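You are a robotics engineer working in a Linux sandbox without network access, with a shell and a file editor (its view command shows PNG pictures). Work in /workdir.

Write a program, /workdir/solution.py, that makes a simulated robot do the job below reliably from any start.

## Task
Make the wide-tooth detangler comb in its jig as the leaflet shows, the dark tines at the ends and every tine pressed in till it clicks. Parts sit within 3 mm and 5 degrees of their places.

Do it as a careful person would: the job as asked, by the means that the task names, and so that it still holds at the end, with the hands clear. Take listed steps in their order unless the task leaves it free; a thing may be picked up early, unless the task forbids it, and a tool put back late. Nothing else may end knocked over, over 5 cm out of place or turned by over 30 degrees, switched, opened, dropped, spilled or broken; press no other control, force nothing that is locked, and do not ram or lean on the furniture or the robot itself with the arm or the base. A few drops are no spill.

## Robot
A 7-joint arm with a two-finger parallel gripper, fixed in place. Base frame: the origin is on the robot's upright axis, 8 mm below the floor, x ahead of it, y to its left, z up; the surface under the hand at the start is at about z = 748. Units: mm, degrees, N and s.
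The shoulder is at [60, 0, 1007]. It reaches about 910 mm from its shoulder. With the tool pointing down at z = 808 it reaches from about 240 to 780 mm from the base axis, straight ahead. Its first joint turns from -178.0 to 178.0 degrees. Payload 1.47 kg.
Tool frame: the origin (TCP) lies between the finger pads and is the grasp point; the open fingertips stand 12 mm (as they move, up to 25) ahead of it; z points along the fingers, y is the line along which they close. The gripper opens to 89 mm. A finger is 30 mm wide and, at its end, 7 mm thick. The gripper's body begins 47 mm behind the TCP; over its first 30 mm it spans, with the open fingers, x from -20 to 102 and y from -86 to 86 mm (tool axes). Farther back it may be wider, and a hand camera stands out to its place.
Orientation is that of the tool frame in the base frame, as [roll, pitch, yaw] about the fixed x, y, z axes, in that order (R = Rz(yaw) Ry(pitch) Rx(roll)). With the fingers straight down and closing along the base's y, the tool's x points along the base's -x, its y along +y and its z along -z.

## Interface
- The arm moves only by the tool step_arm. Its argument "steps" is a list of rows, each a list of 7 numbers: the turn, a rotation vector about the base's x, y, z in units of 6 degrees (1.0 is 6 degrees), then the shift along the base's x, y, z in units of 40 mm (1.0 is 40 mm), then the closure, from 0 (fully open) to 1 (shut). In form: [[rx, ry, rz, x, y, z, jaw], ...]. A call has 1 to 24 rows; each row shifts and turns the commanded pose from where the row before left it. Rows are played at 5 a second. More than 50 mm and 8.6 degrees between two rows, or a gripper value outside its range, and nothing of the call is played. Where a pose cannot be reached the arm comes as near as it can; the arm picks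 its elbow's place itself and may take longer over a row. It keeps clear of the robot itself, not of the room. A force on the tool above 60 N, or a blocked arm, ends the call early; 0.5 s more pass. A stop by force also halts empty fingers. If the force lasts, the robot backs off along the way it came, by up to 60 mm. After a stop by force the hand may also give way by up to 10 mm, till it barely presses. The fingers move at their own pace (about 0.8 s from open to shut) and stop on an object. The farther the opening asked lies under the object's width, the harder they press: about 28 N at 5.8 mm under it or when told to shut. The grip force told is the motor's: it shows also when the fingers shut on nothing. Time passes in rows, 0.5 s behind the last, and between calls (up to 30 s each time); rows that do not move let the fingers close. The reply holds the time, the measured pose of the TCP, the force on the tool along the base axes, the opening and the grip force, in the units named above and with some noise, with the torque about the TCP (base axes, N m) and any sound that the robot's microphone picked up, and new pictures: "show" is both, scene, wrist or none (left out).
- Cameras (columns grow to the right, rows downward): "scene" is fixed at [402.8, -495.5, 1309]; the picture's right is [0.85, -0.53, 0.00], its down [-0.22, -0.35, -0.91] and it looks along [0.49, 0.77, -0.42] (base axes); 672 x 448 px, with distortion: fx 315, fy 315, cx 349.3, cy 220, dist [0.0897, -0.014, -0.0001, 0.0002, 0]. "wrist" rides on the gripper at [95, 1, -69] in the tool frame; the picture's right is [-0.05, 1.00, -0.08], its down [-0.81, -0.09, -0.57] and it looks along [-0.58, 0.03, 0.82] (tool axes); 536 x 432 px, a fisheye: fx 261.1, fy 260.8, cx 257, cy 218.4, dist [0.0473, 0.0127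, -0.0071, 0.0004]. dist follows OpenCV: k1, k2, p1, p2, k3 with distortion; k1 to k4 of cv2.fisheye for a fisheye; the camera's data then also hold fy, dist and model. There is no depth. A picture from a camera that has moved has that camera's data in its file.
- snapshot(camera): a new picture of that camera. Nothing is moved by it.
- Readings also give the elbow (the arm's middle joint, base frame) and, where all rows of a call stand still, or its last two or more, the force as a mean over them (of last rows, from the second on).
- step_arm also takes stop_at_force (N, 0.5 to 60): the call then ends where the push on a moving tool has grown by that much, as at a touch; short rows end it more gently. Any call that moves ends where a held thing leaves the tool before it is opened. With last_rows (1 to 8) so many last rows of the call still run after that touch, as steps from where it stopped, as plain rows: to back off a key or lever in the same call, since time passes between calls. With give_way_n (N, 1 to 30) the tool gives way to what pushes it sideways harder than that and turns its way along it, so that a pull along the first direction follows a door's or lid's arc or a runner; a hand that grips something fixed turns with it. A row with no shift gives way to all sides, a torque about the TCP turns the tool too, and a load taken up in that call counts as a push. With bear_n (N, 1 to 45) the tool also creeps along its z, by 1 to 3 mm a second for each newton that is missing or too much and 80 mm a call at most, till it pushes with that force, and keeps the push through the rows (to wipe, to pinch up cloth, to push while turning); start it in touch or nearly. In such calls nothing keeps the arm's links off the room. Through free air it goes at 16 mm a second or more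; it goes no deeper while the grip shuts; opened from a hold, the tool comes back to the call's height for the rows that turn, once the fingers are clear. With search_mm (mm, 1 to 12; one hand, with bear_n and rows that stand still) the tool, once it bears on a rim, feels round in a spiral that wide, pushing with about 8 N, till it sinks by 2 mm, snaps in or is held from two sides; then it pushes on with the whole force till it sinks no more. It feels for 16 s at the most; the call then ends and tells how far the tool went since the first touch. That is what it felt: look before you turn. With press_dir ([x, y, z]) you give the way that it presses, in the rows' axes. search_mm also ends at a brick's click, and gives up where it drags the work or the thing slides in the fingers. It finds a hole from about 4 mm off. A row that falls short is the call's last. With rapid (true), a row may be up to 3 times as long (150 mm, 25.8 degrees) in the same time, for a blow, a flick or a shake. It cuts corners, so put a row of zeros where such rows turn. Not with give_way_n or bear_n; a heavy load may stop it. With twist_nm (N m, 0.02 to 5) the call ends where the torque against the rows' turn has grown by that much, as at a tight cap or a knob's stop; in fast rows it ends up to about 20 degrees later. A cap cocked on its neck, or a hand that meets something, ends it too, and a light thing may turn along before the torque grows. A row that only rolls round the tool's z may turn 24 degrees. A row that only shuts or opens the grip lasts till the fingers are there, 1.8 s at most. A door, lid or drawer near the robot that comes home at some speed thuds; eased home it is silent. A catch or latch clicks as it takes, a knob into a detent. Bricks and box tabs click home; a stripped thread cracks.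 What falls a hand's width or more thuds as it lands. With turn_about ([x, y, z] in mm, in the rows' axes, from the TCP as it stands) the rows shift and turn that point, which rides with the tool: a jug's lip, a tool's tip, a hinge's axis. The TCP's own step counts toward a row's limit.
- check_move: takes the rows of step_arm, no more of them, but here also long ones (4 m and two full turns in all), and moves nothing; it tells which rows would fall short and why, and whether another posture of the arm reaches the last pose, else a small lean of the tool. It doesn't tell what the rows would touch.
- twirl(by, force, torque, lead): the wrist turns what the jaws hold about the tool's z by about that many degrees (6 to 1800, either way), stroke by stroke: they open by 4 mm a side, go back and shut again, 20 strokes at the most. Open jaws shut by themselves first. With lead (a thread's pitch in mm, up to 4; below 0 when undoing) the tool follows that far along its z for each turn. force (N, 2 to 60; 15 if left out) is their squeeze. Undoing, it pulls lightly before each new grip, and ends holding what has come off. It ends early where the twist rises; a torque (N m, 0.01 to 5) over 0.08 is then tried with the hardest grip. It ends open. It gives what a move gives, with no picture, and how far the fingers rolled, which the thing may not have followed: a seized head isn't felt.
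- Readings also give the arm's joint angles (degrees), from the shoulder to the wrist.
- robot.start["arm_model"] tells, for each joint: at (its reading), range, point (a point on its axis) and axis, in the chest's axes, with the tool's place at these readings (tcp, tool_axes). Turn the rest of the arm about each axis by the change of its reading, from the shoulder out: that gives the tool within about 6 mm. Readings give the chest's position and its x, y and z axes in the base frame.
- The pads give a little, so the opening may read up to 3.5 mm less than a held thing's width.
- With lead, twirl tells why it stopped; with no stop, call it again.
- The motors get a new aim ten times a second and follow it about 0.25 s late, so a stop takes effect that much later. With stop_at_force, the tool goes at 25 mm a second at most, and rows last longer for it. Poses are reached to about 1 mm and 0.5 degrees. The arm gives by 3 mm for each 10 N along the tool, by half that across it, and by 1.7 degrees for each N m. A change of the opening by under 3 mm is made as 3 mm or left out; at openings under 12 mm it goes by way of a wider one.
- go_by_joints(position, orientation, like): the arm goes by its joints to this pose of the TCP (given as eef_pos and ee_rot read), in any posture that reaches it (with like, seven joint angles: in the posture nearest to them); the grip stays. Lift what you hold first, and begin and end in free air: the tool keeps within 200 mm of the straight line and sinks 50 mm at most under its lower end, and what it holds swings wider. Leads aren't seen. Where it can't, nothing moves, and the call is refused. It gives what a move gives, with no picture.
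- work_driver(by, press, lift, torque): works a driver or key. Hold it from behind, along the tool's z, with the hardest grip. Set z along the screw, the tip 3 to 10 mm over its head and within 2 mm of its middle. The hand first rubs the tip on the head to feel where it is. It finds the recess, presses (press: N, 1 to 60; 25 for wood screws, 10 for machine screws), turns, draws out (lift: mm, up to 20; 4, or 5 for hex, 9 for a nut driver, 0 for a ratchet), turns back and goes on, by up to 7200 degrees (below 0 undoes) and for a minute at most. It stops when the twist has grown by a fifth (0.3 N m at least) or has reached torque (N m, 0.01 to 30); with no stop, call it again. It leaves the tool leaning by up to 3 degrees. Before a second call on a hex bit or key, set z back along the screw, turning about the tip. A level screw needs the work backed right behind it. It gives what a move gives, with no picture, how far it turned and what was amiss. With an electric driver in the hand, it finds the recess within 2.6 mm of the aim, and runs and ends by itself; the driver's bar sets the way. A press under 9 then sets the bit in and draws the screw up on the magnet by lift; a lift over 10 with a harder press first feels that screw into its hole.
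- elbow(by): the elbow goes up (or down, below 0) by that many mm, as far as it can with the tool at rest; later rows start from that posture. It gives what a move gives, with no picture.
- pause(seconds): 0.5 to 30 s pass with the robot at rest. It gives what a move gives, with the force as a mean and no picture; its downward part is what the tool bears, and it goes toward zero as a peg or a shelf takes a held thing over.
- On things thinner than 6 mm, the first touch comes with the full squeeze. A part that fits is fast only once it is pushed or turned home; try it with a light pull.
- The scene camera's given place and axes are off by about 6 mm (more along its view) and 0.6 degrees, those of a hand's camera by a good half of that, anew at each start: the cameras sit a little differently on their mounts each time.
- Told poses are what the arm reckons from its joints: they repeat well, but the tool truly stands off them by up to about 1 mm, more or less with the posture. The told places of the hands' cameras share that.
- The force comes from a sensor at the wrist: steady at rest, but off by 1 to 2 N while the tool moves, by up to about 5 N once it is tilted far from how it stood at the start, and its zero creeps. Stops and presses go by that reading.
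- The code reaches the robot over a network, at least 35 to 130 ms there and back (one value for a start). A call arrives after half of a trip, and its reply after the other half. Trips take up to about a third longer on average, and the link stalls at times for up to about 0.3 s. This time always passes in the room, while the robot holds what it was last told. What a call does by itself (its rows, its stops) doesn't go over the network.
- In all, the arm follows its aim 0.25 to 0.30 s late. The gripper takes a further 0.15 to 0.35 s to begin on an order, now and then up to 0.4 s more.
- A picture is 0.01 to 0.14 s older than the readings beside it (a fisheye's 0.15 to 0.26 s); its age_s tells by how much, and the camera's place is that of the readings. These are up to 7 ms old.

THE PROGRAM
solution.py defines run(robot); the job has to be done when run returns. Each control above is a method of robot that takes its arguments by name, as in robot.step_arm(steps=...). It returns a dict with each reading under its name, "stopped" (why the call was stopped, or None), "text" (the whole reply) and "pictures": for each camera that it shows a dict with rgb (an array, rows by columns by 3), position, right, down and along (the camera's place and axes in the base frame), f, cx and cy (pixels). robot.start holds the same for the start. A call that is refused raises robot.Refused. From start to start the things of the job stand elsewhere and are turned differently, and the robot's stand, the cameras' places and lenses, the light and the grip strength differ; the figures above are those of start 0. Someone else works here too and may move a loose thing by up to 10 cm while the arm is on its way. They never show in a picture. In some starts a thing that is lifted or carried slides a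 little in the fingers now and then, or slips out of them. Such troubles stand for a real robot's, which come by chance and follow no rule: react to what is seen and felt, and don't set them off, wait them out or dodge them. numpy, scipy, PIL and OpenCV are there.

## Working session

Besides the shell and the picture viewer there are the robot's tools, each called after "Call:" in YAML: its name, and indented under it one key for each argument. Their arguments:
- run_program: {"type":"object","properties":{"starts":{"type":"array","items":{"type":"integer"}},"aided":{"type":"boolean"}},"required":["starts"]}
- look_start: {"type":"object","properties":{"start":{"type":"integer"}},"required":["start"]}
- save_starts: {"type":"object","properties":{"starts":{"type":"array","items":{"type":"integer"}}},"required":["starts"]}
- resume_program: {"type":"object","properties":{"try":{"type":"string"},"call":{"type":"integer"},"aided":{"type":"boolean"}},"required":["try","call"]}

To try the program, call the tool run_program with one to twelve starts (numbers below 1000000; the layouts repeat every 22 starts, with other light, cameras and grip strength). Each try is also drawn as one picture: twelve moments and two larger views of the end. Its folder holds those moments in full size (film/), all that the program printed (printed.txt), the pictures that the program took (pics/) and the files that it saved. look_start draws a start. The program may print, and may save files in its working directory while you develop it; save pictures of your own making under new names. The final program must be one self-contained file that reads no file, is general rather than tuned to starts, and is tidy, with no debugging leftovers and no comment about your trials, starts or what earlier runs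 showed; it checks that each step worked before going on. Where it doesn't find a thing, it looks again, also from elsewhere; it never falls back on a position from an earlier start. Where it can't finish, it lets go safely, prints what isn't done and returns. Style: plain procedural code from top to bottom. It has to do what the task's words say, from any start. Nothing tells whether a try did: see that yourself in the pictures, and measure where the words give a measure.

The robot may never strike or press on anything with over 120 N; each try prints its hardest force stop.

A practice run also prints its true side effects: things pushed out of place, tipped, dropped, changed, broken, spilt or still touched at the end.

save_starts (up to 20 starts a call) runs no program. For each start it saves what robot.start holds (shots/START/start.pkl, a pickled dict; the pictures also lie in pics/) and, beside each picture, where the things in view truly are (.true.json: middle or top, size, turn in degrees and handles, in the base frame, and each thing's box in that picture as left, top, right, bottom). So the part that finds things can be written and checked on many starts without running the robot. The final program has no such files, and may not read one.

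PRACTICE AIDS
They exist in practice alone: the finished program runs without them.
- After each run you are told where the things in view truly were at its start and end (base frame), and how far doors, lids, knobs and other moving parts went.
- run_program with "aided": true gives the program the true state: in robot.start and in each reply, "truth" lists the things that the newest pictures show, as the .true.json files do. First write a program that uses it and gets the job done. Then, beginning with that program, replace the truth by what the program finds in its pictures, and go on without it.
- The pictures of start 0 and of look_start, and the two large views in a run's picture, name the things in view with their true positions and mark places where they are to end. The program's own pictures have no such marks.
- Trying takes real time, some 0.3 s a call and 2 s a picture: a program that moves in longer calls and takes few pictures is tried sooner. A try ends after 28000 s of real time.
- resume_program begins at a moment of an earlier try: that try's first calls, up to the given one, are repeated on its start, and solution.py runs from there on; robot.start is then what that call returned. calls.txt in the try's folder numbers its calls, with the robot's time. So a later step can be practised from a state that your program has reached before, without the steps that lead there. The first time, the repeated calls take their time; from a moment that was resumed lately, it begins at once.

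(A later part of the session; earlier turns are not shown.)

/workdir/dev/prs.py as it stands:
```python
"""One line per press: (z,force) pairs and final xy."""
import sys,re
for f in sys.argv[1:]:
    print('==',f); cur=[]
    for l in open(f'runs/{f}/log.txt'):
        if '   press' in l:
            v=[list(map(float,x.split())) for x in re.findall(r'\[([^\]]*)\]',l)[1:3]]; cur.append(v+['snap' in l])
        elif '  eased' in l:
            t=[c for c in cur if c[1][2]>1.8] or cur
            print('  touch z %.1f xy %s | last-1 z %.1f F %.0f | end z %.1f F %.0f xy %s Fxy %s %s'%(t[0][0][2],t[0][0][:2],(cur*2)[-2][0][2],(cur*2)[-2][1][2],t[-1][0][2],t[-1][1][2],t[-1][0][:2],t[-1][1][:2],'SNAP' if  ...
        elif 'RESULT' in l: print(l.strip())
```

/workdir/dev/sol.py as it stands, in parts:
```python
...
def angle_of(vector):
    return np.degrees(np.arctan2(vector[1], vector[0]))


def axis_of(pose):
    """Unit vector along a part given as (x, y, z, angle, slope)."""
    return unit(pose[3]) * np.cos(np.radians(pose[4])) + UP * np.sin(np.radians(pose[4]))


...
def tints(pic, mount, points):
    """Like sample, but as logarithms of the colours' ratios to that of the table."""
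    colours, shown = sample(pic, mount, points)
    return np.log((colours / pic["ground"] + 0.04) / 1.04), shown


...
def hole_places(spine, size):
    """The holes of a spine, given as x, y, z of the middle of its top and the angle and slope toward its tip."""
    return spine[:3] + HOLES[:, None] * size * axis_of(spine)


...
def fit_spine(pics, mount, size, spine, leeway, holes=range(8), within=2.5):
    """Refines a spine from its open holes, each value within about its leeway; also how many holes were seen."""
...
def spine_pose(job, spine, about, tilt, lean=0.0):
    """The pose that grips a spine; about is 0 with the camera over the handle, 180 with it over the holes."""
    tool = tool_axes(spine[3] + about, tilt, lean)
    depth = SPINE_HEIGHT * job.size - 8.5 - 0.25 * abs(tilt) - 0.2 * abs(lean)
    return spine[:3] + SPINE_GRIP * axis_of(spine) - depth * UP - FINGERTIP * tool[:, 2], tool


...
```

Call:
resume_program:
  try: "020_start0"
  call: 21
  aided: true

```text
start 0: the program ran to its end; ended at 739 s after 616 calls; force stops 0; side effects: none; picture: runs/023_start0/film.png
truly, at the start (base frame, mm): comb spine middle [504.0, 275.0, 759.0], turned 59.0 degrees; end tine middle [621.0, 418.0, 784.0], turned -90.0 degrees; comb tine middle [541.0, 418.0, 782.0], turned -90.0 degrees; comb tine middle [581.0, 418.0, 782.0], turned -90.0 degrees; comb tine middle [661.0, 418.0, 782.0], turned -90.0 degrees; comb tine middle [539.0, 18.0, 782.0], turned -90.0 degrees; comb tine middle [620.0, 18.0, 782.0], turned -90.0 degrees; comb tine middle [580.0, 18.0, 782.0], turned -90.0 degrees; end tine middle [660.0, 18.0, 784.0], turned -90.0 degrees
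truly, at the end (base frame, mm): comb spine middle [458.0, 225.0, 755.0], turned 40.0 degrees; end tine middle [621.0, 418.0, 784.0], turned -90.0 degrees; comb tine middle [541.0, 418.0, 782.0], turned -90.0 degrees; comb tine middle [581.0, 418.0, 782.0], turned -90.0 degrees; comb tine middle [661.0, 418.0, 782.0], turned -90.0 degrees; comb tine middle [539.0, 18.0, 782.0], turned -90.0 degrees; comb tine middle [620.0, 18.0, 782.0], turned -90.0 degrees; comb tine middle [580.0, 18.0, 782.0], turned -90.0 degrees; end tine middle [660.0, 18.0, 784.0], turned -90.0 degrees; kitchen timer middle [28.0, 354.0, 875.0], turned -53.0 degrees; jojoba roller bottle middle [457.0, -96.0, 777.0], turned -27.0 degrees
truly, parts that move: dial turns from 0 (shut) to 355 (open) degrees: 0 at the start, 0 to 0 on the way, 0 at the end
```

```bash
cd /workdir && grep -E "TURN|ODD" runs/023_start0/log.txt | grep -v "out of reach" | cut -c1-150; cat runs/023_start0/pics/*.json | head -0; ls runs/023_start0/pics | head -8
```

```text
[34] TURN 45 12.86 from 0 corner z -0.12 finger z 0.03 open 12 after 90 [60.0, 25.8, -12.7, 124.8, -51.9, 52.7, 50.6] [157.0, 145.2, 1248.1] True
[73] TURN 45 8.46 from 90 corner z -0.25 finger z -0.43 open 12 after 179 [78.4, 29.0, -32.5, 125.9, -42.3, 46.1, 44.0] [123.9, 170.8, 1242.0] True
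[111] TURN 45 12.96 from 179 corner z -0.49 finger z -0.45 open 12 after 90 [100.1, 40.9, -54.2, 127.5, -19.4, 38.6, 28.7] [63.7, 219.0, 1208.0] True
[149] TURN 45 7.66 from 90 corner z -0.22 finger z 0.17 open 12 after 0 [112.5, 55.9, -65.5, 128.3, 10.3, 37.0, 6.8] [7.2, 254.1, 1153.2] True
[187] TURN 50 11.66 from 0 corner z 0.08 finger z 0.14 open 12 after 90 [113.0, 58.1, -64.0, 126.7, 4.7, 39.0, 13.6] [1.9, 258.9, 1142.1] True
[226] TURN 50 6.66 from 90 corner z 0.04 finger z 0.22 open 12 after 179 [111.9, 55.9, -63.4, 126.9, 1.5, 38.8, 15.6] [8.0, 254.8, 1151.9] True
[264] TURN 50 11.06 from 179 corner z 0.3 finger z 0.74 open 12 after 90 [112.8, 57.0, -63.6, 127.1, 2.7, 38.4, 15.3] [3.1, 256.0, 1147.0] True
[303] TURN 50 6.86 from 90 corner z 0.14 finger z 0.15 open 12 after 90 [112.7, 57.2, -64.0, 126.9, 3.4, 38.8, 14.4] [4.0, 257.0, 1146.0] True
[342] TURN 45 7.86 from 90 corner z -0.19 finger z 0.0 open 20 after 0 [113.7, 58.1, -66.3, 128.4, 13.8, 37.0, 4.9] [0.1, 257.0, 1144.0] True
[379] TURN 45 12.46 from 0 corner z 0.76 finger z 1.15 open 20 after 90 [113.6, 57.9, -66.0, 127.9, 13.1, 37.8, 5.5] [0.1, 257.1, 1145.1] True
[417] TURN 45 7.76 from 90 corner z -0.22 finger z 0.08 open 20 after 179 [113.3, 57.3, -66.1, 128.4, 12.7, 37.0, 5.1] [1.8, 255.9, 1146.9] True
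[456] TURN 45 13.16 from 179 corner z -0.19 finger z -0.21 open 20 after 90 [113.0, 57.6, -65.7, 127.9, 13.2, 37.5, 5.1] [2.8, 257.1, 1146.0] True
[494] TURN 50 6.66 from 90 corner z -0.09 finger z -0.01 open 20 after 0 [112.7, 56.9, -63.8, 127.2, 2.4, 38.5, 15.0] [4.1, 255.9, 1148.1] True
[533] TURN 50 11.46 from 0 corner z 0.08 finger z 0.3 open 20 after 90 [111.4, 55.0, -62.6, 126.9, -0.5, 38.7, 17.4] [10.9, 253.0, 1154.9] True
[572] TURN 50 6.66 from 90 corner z -0.03 finger z 0.07 open 20 after 179 [112.3, 56.1, -63.5, 127.1, 1.3, 38.5, 16.0] [6.0, 255.0, 1151.0] True
[611] TURN 50 11.16 from 179 corner z -0.13 finger z 0.19 open 20 after 90 [111.7, 55.5, -62.7, 126.8, -0.3, 38.9, 17.4] [9.1, 253.9, 1153.2] True
030_wrist.json
030_wrist.png
031_wrist.json
031_wrist.png
070_wrist.json
070_wrist.png
076_wrist.json
076_wrist.png
```

```bash
cd /workdir && ls shots/0 shots/0/pics; python3 - <<'E'
import json,glob,numpy as np
for s in range(22):
    T={}
    for f in glob.glob(f'shots/{s}/pics/*.true.json'):
        d=json.load(open(f)); 
        things=d if isinstance(d,list) else d.get('things',d)
        for t in things: T[(t['name'],tuple(t.get('centre',t.get('top',[0]))))]=t
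    sp=[t for t in T.values() if 'spine' in t['name']]
    ti=np.array([t['centre'] for t in T.values() if 'tine' in t['name']])
    if not sp or len(ti)<8: print(s,'incomplete',len(sp),len(ti)); continue
    c=ti.mean(0); u=np.linalg.svd(ti[:,:2]-c[:2])[2][0]
    az=np.arctan2(c[1],c[0]-60); a=np.arctan2(u[1],u[0]); a=az+(a-az)%np.pi
    u=np.array([np.cos(a),np.sin(a)]); v=np.array([-u[1],u[0]])
    L=lambda p:(round(float((np.array(p[:2])-c[:2])@u)),round(float((np.array(p[:2])-c[:2])@v)))
    print(s,'shoulder',L([60,0]),'spine',L(sp[0]['centre']),round((sp[0]['yaw']+180-np.degrees(a)+180)%360-180),[(t['name'][:12],L(t['centre'])) for t in T.values() if 'centre' in t and not any(k in t['name'] for k in('tine','spine')) and np.hypot(*L(t['centre']))<420])
E
```

```text
shots/0:
pics
start.pkl

shots/0/pics:
000_scene.json
000_scene.png
000_scene.true.json
000_wrist.json
000_wrist.png
000_wrist.true.json
0 shoulder (-220, 540) spine (57, 97) 149 []
1 shoulder (496, 194) spine (-14, 130) -156 []
2 shoulder (-226, 578) spine (-34, 103) 164 []
3 shoulder (-178, 584) spine (-12, 40) -178 [('jojoba rolle', (-371, 118)), ('rosemary rol', (-330, 20)), ('lavender rol', (-245, -7)), ('rosehip roll', (-400, -93))]
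4 shoulder (-183, 583) spine (277, 28) -98 []
5 shoulder (-220, 566) spine (-7, 111) 16 []
6 shoulder (-255, 535) spine (-84, 141) -139 []
7 shoulder (-195, 553) spine (-39, -75) -5 []
8 shoulder (-140, 596) spine (-275, 150) 99 []
9 shoulder (-243, 592) spine (-60, 195) 79 []
10 shoulder (-223, 565) spine (84, 95) -154 []
11 shoulder (-212, 545) spine (-16, -101) 175 [('jojoba rolle', (-365, 45)), ('rosehip roll', (-407, -21)), ('lavender rol', (-255, -5))]
12 shoulder (467, 122) spine (255, -88) 70 [('comb leaflet', (-58, -241))]
13 shoulder (-189, 558) spine (-17, 164) 95 [('jojoba rolle', (-316, 121)), ('lavender rol', (-271, -19)), ('rosehip roll', (-329, -67))]
14 shoulder (-199, 542) spine (56, 157) 37 []
15 shoulder (-209, 537) spine (-250, 232) 57 [('lavender rol', (-298, 25)), ('jojoba rolle', (-344, 95))]
16 shoulder (-207, 548) spine (-36, 226) -106 []
17 shoulder (-226, 529) spine (-31, 202) -150 [('jojoba rolle', (-305, 109)), ('lavender rol', (-250, -21)), ('rosemary rol', (-330, 20)), ('rosehip roll', (-328, -70))]
18 shoulder (-224, 536) spine (-114, 179) -126 []
19 shoulder (-254, 542) spine (12, 115) 149 [('jojoba rolle', (-304, 58)), ('lavender rol', (-338, 8)), ('rosehip roll', (-361, -68))]
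20 shoulder (-208, 552) spine (149, 221) 31 []
21 shoulder (-184, 549) spine (-77, 172) 142 []
```

```bash
cd /workdir && grep -h "spine down" runs/0{09,10,11,18,20}*/log.txt | awk '{print $4}' | tr '\n' ' '; echo; grep -h "ground" runs/020*/log.txt | awk '{print $3}' | tr '\n' ' '; echo; grep -h "held spine" runs/0{11,18,20}*/log.txt | cut -c1-120; grep -h "spine off" runs/0{11,18,20}*/log.txt | awk -F'[][]' '{split($4,a," "); if (a[2]<3 && a[2]>-3) print}' ; python3 - <<'E'
import pickle
d=pickle.load(open('shots/0/start.pkl','rb')); print({k:(v if k not in('pictures','arm_model','text') else '..') for k,v in d.items()})
E
```

```text
1.19 1.16 0.98 1.6 10.1 9.45 9.83 4.61 3.93 1.21 7.54 7.74 1.52 1.72 1.02 2.12 1.04 1.62 7.71 1.03 8.5 7.85 1.36 1.71 1.86 1.03 1.04 1.42 0.99 7.85 7.52 7.37 1.43 
1.02 0.59 0.7 0.8 1.02 
[33] held spine [ 0.81 -0.01  0.17] [0.11 0.02] 8 ('true', array([-0.08, -0.45, -0.37]), 0, -7.0)
[33] held spine [-0.23  0.56 -0.12] [-0.32 -1.45] 3 ('true', array([-74.57,  -0.19,  -2.34]), 1, -95.0)
[34] held spine [ 0.53  0.24 -0.19] [-0.04  0.17] 5 ('true', array([ 0.56, -0.06, -1.07]), 1, -174.0)
[35] held spine [-0.72  0.12 -0.44] [-0.31 -0.66] 3 ('true', array([ 0.71,  0.06, -1.18]), 0, -138.0)
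[33] held spine [0.27 0.19 0.4 ] [-0.21  0.09] 5 ('true', array([-1.62,  0.37, -0.43]), 0, -101.0)
[33] held spine [ 0.75  0.69 -0.24] [-0.01  0.07] 6 ('true', array([-1.27, -0.45, -0.97]), 0, -135.0)
[35] held spine [-1.59  0.06 -0.27] [-0.32 -0.11] 5 ('true', array([ 0.49,  0.32, -1.55]), 1, -105.0)
[32] held spine [-0.6   0.71 -0.4 ] [-0.05  0.26] 5 ('true', array([-0.62, -1.02, -0.29]), 0, -91.0)
[34] held spine [ 0.35 -0.1  -0.36] [0.22 0.19] 7 ('true', array([ 1.2 , -1.15,  0.15]), 0, -3.0)
[32] held spine [ 0.94  0.63 -0.23] [-0.12 -0.19] 4 ('true', array([-1.52, -0.85,  0.67]), 0, -104.0)
[33] held spine [-0.76  0.5   0.01] [-0.51 -0.21] 5 ('true', array([ 0.88,  0.11, -0.49]), 0, -91.0)
[33] held spine [0.73 0.02 0.26] [-0.07 -0.39] 3 ('true', array([-0.64, -0.01, -1.27]), 0, -95.0)
[35] held spine [0.67 0.55 0.  ] [0.18 0.2 ] 5 ('true', array([-0.91, -0.53,  0.76]), 0, -88.0)
[33] held spine [ 0.54  0.44 -0.12] [-0.04  0.22] 5 ('true', array([-0.7 , -0.35,  0.2 ]), 1, -86.0)
[32] held spine [ 0.74  0.18 -0.14] [-0.23  0.21] 5 ('true', array([-1.23,  0.14,  1.26]), 0, -165.0)
[33] held spine [-0.21  0.29  0.06] [ 0.   -0.16] 5 ('true', array([-0.22,  0.23, -1.14]), 1, -90.0)
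[51] held spine [ 1.03  0.15 -0.28] [-0.12  0.36] 6 ('true', array([-0.78,  0.05,  0.25]), 0, -95.0)
[49] held spine [-0.35  0.99 -1.  ] [-0.1  -0.07] 6 ('true', array([-0.12, -0.64,  0.45]), 0, -86.0)
[46] spine off [0.18 0.06 0.9 ] 0.16 0.03
[69] spine off [-75.27  -0.37   9.6 ] 0.13 -0.06
[46] spine off [-0.02  0.2   1.44] 0.25 -0.02
[59] spine off [ 0.29 -0.39  1.11] 0.26 -0.09
[45] spine off [-0.16 -0.13  1.17] 0.33 -0.01
[45] spine off [ 0.09 -0.19  0.94] 0.26 0.01
[47] spine off [0.95 0.05 1.42] 0.28 -0.04
[44] spine off [-0.12 -0.3   1.23] 0.16 -0.0
[46] spine off [ 1.63  0.09 -0.26] 0.14 0.06
[50] spine off [ 0.47 -0.47  1.14] 0.04 -0.03
[57] spine off [-0.22 -0.38  1.2 ] 0.07 -0.07
[45] spine off [ 0.22 -0.24  1.96] -0.17 -0.06
[39] spine off [ 0.43 -0.08  1.36] 0.15 -0.05
[47] spine off [-0.42 -0.02  1.29] 0.32 -0.03
[45] spine off [-0.28 -0.19  1.81] 0.08 -0.03
[44] spine off [-0.06 -0.57  1.85] 0.12 -0.05
[45] spine off [ 0.66 -0.09  1.27] 0.03 -0.08
[63] spine off [-0.26  0.15  1.07] 0.25 -0.01
[79] spine off [ 0.79 -0.32  1.15] 0.07 0.0
{'stopped': None, 'text': '..', 'time': 0.0, 'eef_pos': [419.0, 331.1, 1014.3], 'ee_rot': [180.0, 0.0, -180.0], 'force': [0.0, 0.0, 0.0], 'torque': [0.0, 0.0, 0.0], 'finger_gap': 88.8, 'finger_force': 0.0, 'joint angles': [40.9, 2.1, 1.8, 106.7, -0.1, 71.2, -137.3], 'elbow': [106.9, 42.9, 1297.9], 'chest position': [0.2, -0.0, 1007.0], 'chest axes': [[1.0, 0.0, 0.0], [0.0, 1.0, 0.0], [0.0, 0.0, 1.0]], 'pictures': '..', 'arm_model': '..'}grep: runs/009*/log.txt: No such file or directory
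```

```bash
cd /workdir && python3 - <<'E'
import cv2,numpy as np
ims=[cv2.imread(f) for f in ('runs/020_start7/pics/'+n for n in sorted(__import__('os').listdir('runs/020_start7/pics')) if n.endswith('wrist.png'))]
import pickle
a=[pickle.load(open(f,'rb'))[0]['rgb'][...,::-1] for f in ('runs/020_start7/p049.pkl','runs/020_start7/p077.pkl','runs/020_start10/p055.pkl','runs/020_start10/p057.pkl')]
cv2.imwrite('dev/v.png',np.vstack([np.hstack(a[:2]),np.hstack(a[2:])]))
E
```

```text
(no output)
```

View /workdir/dev/v.png

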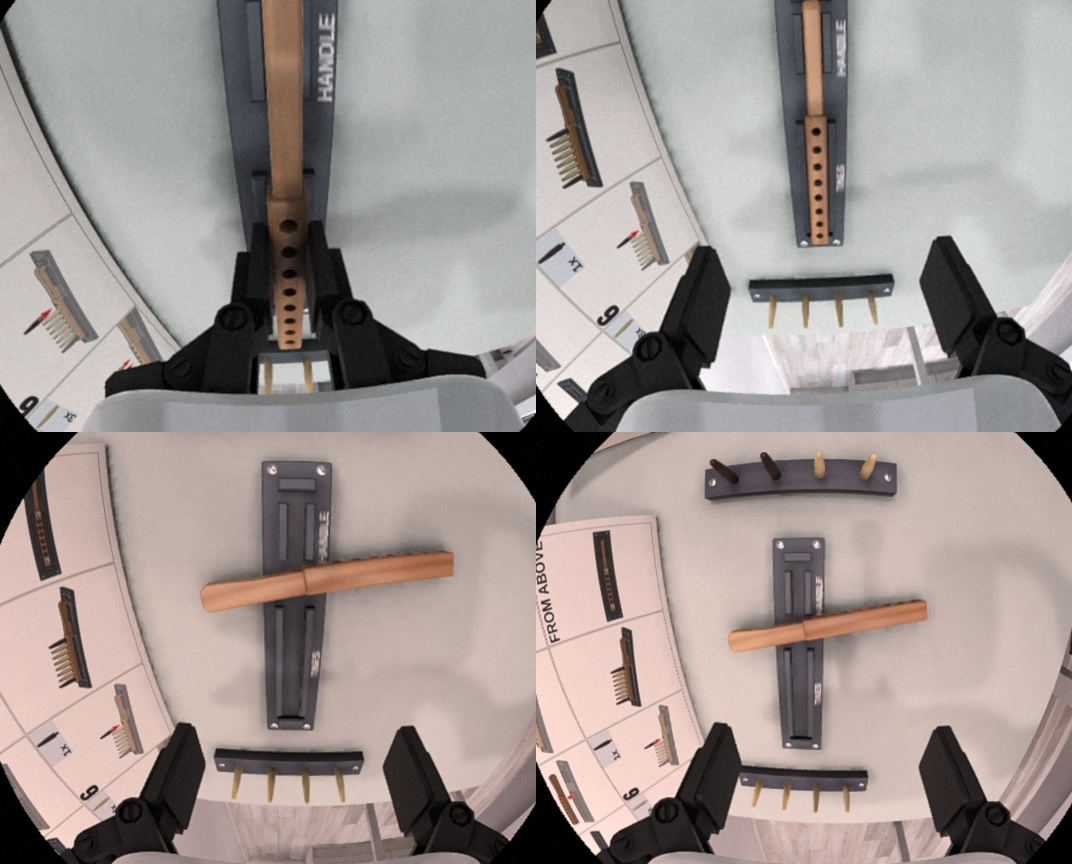

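```bash
cd /workdir && cat > dev/t_hs.py <<'E'
import sys,re,glob,pickle,os
os.chdir('/tmp'); exec(open('/workdir/dev/sol.py').read()); os.chdir('/workdir')
for f in sorted(glob.glob('runs/0*/log.txt')):
    L=open(f).read()
    for m in re.finditer(r'\[(\d+)\] held spine',L):
        g=re.findall(r'spine grip \(([^)]*)\)',L[:m.start()])[-1].split(',')
        about,tilt=float(g[1]),float(g[2])
        fn=os.path.dirname(f)+'/p%03d.pkl'%int(m.group(1))
        if not os.path.exists(fn): continue
        pic,j=pickle.load(open(fn,'rb')); job=SimpleNamespace(**j)
        tcp,tool=spine_pose(job,job.seat,about,tilt); c=job.tool@tool.T; axis=c@axis_of(job.seat)
        sp=np.array([*(job.tcp+c@(job.seat[:3]-tcp)),angle_of(axis),np.degrees(np.arcsin(axis[2]))])
        for w in (6.,2.): sp,seen=fit_spine([pic],job.mount,job.size,sp,np.array([2,2,1,.5,1]),within=w)
        H=hole_places(sp,job.size); d=(H[0]-H[1])/2
        t,shown=tints(pic,job.mount,np.array([H-d,H,H+d]))
        print(f[5:17],about,tilt,seen,np.minimum(t[0,:,0],t[2,:,0])-t[1,:,0],shown[1].astype(int))
E
python3 dev/t_hs.py
```

```text
010_start0/l 0.0 0.0 5 [1.04 1.22 1.38 1.68 1.48 1.13 1.41 0.76] [1 1 1 1 1 1 1 1]
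010_start1/l 180.0 0.0 8 [2.14 2.15 1.43 1.09 1.   0.55 1.   0.99] [1 1 1 1 1 1 1 1]
010_start9/l 0.0 -4.0 6 [0.97 1.19 1.5  1.61 1.69 1.2  0.93 1.01] [1 1 1 1 1 1 1 1]
011_start1/l 180.0 0.0 8 [2.06 1.66 1.31 1.11 1.   0.5  0.99 1.21] [1 1 1 1 1 1 1 1]
011_start2/l 0.0 0.0 3 [-0.16 -1.67 -0.47 -0.04 -0.45  1.18  1.46  0.86] [1 1 1 1 1 1 1 1]
011_start3/l 0.0 0.0 5 [1.15 1.22 1.57 1.72 1.64 1.5  1.46 1.06] [1 1 1 1 1 1 1 1]
011_start4/l 0.0 8.0 3 [0.38 0.58 0.99 1.56 1.63 1.35 1.63 0.67] [1 1 1 1 1 1 1 1]
011_start5/l 0.0 0.0 5 [0.96 1.11 1.49 1.44 1.48 1.4  1.43 1.01] [1 1 1 1 1 1 1 1]
011_start9/l 0.0 -4.0 6 [0.95 1.24 1.74 1.57 1.58 1.29 1.15 1.05] [1 1 1 1 1 1 1 1]
018_start10/ 0.0 0.0 5 [1.02 1.25 1.2  1.53 1.48 1.32 1.4  0.95] [1 1 1 1 1 1 1 1]
018_start11/ 0.0 0.0 5 [0.92 1.24 1.11 1.53 1.61 1.37 1.53 1.01] [1 1 1 1 1 1 1 1]
018_start12/ 180.0 0.0 7 [2.   1.19 0.96 0.86 0.73 0.05 1.84 1.1 ] [1 1 1 1 1 1 1 1]
018_start13/ 0.0 4.0 4 [1.05 1.32 1.28 1.51 1.66 1.22 1.45 0.75] [1 1 1 1 1 1 1 1]
018_start14/ 0.0 0.0 5 [1.12 1.21 1.43 1.58 1.46 1.43 1.35 0.99] [1 1 1 1 1 1 1 1]
018_start15/ 0.0 8.0 3 [0.74 1.06 1.21 1.36 1.52 1.03 1.3  0.28] [1 1 1 1 1 1 1 1]
018_start6/l 0.0 0.0 5 [1.12 1.24 1.26 1.68 1.68 1.29 1.75 0.96] [0 0 1 1 1 1 1 1]
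018_start7/l 0.0 0.0 5 [0.99 1.38 1.58 1.51 1.63 1.19 1.48 0.86] [1 1 1 1 1 1 1 1]
018_start8/l 0.0 0.0 5 [0.96 1.15 1.49 1.54 1.61 1.18 1.49 0.99] [1 1 1 1 1 1 1 1]
020_start0/l 0.0 0.0 5 [1.03 1.26 1.67 1.45 1.42 1.25 1.28 0.88] [1 1 1 1 1 1 1 1]
020_start16/ 0.0 0.0 6 [1.1  1.19 1.34 1.5  1.62 1.24 1.64 0.84] [1 1 1 1 1 1 1 1]
020_start7/l 0.0 0.0 6 [1.11 1.07 1.6  1.62 1.88 1.47 1.31 0.94] [1 1 1 1 1 1 1 1]
```

```bash
cd /workdir && python3 dev/prs.py 019_start13 020_start7 2>&1 | cut -c1-170 | head -50; grep -h eased runs/019_start13/log.txt
```

```text
== 019_start13
  touch z -0.5 xy [0.0, 0.12] | last-1 z -9.2 F 20 | end z -14.7 F 14 xy [-1.06, 1.03] Fxy [1.11, -3.26] SNAP
[40] RESULT 0 True
  touch z 0.1 xy [-0.02, 0.35] | last-1 z -9.0 F 19 | end z -11.3 F 19 xy [-0.48, 0.37] Fxy [0.02, -0.86] 
  touch z 5.0 xy [0.38, -0.03] | last-1 z 3.4 F 17 | end z 0.3 F 14 xy [-0.03, 0.79] Fxy [0.06, 0.27] SNAP
[105] RESULT 1 True
  touch z 0.0 xy [0.0, 0.06] | last-1 z -9.5 F 19 | end z -11.2 F 20 xy [-0.27, 0.01] Fxy [-0.39, -0.8] 
  touch z 4.8 xy [0.59, -0.81] | last-1 z 3.0 F 19 | end z -0.6 F 18 xy [-0.17, 0.4] Fxy [-0.61, -0.14] SNAP
[171] RESULT 2 True
  touch z -0.7 xy [0.31, -0.08] | last-1 z -9.6 F 20 | end z -11.9 F 20 xy [-0.14, -0.0] Fxy [0.23, -0.57] 
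  touch z 4.8 xy [0.34, -0.11] | last-1 z 3.4 F 21 | end z -1.0 F 18 xy [0.02, 1.43] Fxy [0.28, -0.61] SNAP
[238] RESULT 3 True
  touch z 0.1 xy [0.08, -0.22] | last-1 z -8.9 F 19 | end z -10.2 F 20 xy [1.52, -0.36] Fxy [0.63, -1.43] 
  touch z 4.7 xy [0.43, -0.11] | last-1 z 2.6 F 26 | end z -1.2 F 24 xy [-2.38, 0.67] Fxy [-0.33, 0.62] SNAP
[306] RESULT 4 True
  touch z -0.1 xy [0.49, 0.1] | last-1 z -9.4 F 19 | end z -10.7 F 19 xy [0.24, -0.14] Fxy [0.18, -0.91] 
  touch z 5.0 xy [0.4, -0.14] | last-1 z 3.3 F 19 | end z -0.6 F 16 xy [-0.39, 0.61] Fxy [-0.17, -0.87] SNAP
[372] RESULT 5 True
  touch z -0.5 xy [-0.02, -0.06] | last-1 z -9.5 F 18 | end z -11.1 F 18 xy [1.04, -0.34] Fxy [1.17, -1.51] 
  touch z 4.5 xy [0.88, -0.96] | last-1 z 3.4 F 18 | end z 3.4 F 18 xy [0.03, -0.58] Fxy [0.87, 0.14] SNAP
[437] RESULT 6 True
  touch z -0.4 xy [-0.14, -0.35] | last-1 z -7.3 F 20 | end z -12.7 F 13 xy [0.04, 0.17] Fxy [0.91, -1.82] SNAP
[476] RESULT 7 True
== 020_start7
  touch z -0.8 xy [-0.1, -0.2] | last-1 z -0.7 F 1 | end z -0.8 F 4 xy [-0.1, -0.2] Fxy [-0.9, 1.41] 
  touch z -0.1 xy [0.03, -0.06] | last-1 z -0.1 F 1 | end z -0.1 F 3 xy [0.03, -0.06] Fxy [0.24, -1.24] 
  touch z -0.1 xy [0.12, 0.31] | last-1 z -4.5 F 6 | end z -6.2 F 6 xy [-0.28, 0.22] Fxy [0.7, -0.88] SNAP
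[181] RESULT 0 1
  touch z -1.7 xy [0.46, 0.16] | last-1 z -7.4 F 6 | end z -8.9 F 6 xy [0.24, 0.61] Fxy [1.74, -1.31] SNAP
[216] RESULT 1 0
  touch z -1.6 xy [-0.1, -0.05] | last-1 z -6.4 F 6 | end z -8.7 F 6 xy [0.12, 0.02] Fxy [1.03, -1.55] SNAP
[252] RESULT 2 0
  touch z -1.4 xy [-0.07, -0.29] | last-1 z -4.5 F 9 | end z -8.3 F 6 xy [-0.03, 0.81] Fxy [0.18, -1.24] SNAP
[288] RESULT 3 0
  touch z -0.0 xy [0.01, 0.19] | last-1 z 1.3 F 0 | end z -0.0 F 3 xy [0.01, 0.19] Fxy [-0.43, 1.19] 
  touch z -0.4 xy [0.42, -0.31] | last-1 z -3.9 F 8 | end z -7.7 F 6 xy [-0.26, 0.76] Fxy [0.88, -1.14] SNAP
[356] RESULT 4 1
  touch z -1.2 xy [-0.22, -0.29] | last-1 z -5.0 F 9 | end z -8.2 F 6 xy [-0.5, -0.22] Fxy [-0.08, -1.21] SNAP
[396] RESULT 5 0
  touch z 6.5 xy [0.46, -2.37] | last-1 z 6.6 F 6 | end z 6.6 F 9 xy [1.59, -2.42] Fxy [0.01, 0.29] 
  touch z 6.2 xy [0.39, -1.79] | last-1 z 6.0 F 7 | end z 6.0 F 9 xy [-0.5, -2.13] Fxy [-0.7, 0.36] 
  touch z 6.3 xy [0.99, -1.21] | last-1 z 6.1 F 5 | end z 6.1 F 8 xy [1.12, -2.52] Fxy [-0.09, -0.01] 
  touch z 5.7 xy [0.69, -1.57] | last-1 z 5.7 F 6 | end z 5.7 F 8 xy [0.87, -2.36] Fxy [0.09, 0.01] 
  touch z 5.6 xy [0.08, -0.61] | last-1 z 5.5 F 5 | end z 5.4 F 8 xy [0.85, -1.58] Fxy [-0.08, 1.07] 
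  touch z 5.4 xy [0.44, -1.98] | last-1 z 5.4 F 5 | end z 5.5 F 8 xy [0.46, -2.48] Fxy [-0.09, -0.2] 
  touch z 5.3 xy [0.91, -1.09] | last-1 z 5.3 F 6 | end z 5.2 F 8 xy [0.61, -1.49] Fxy [-0.02, 0.9] 
  touch z 5.2 xy [0.39, -1.22] | last-1 z 5.1 F 7 | end z 5.1 F 9 xy [0.39, -1.82] Fxy [-0.51, 0.66] 
  touch z -0.0 xy [0.51, -0.4] | last-1 z 0.3 F -0 | end z -0.0 F 4 xy [0.51, -0.4] Fxy [-0.07, 0.9] 
  touch z -2.0 xy [0.13, -0.21] | last-1 z -5.1 F 5 | end z -7.0 F 5 xy [0.15, 0.24] Fxy [0.85, -0.97] SNAP
[556] RESULT 6 1
[38]    eased [ 3.03  0.12 -0.2 ] 0.53 14.19
[40] released ('true', array([-1.46,  0.52, -2.02]), 2, -134.0)
[78]    eased [ 0.54 -0.48  2.32] -0.08 11.41
[83] released ('true', array([-2.07,  1.27,  0.98]), 3, -135.0)
[105]    eased [0.15 0.02 0.34] -5.02 4.71
[143]    eased [ 0.19 -0.07  2.78] -0.01 11.2
[148] released ('true', array([-0.44,  0.32,  0.99]), 1, -134.0)
[171]    eased [-0.01 -0.33  2.18] -4.77 5.32
[210]    eased [ 0.91 -0.11  1.84] 0.74 11.15
[215] released ('true', array([-1.32, -0.18,  0.99]), 1, -104.0)
[238]    eased [0.16 0.13 1.74] -4.8 5.83
[276]    eased [-0.16  0.58  0.53] -0.1 10.29
[281] released ('true', array([ 0.82, -0.05,  0.99]), 4, -73.0)
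[306]    eased [-0.28 -0.18  1.68] -4.72 5.96
[345]    eased [-0.37  1.26  1.55] 0.14 10.58
[350] released ('true', array([-1.24,  0.63,  0.99]), 1, -74.0)
[372]    eased [0.01 0.53 2.37] -4.95 5.52
[410]    eased [0.04 0.48 1.23] 0.47 10.58
[415] released ('true', array([0.76, 0.45, 0.99]), 3, -73.0)
[437]    eased [-0.03  0.58  0.37] -4.48 4.21
[474]    eased [ 2.68  0.56 -0.48] 0.39 12.29
[476] released ('true', array([-0.27,  0.42, -2.01]), 1, -90.0)
```

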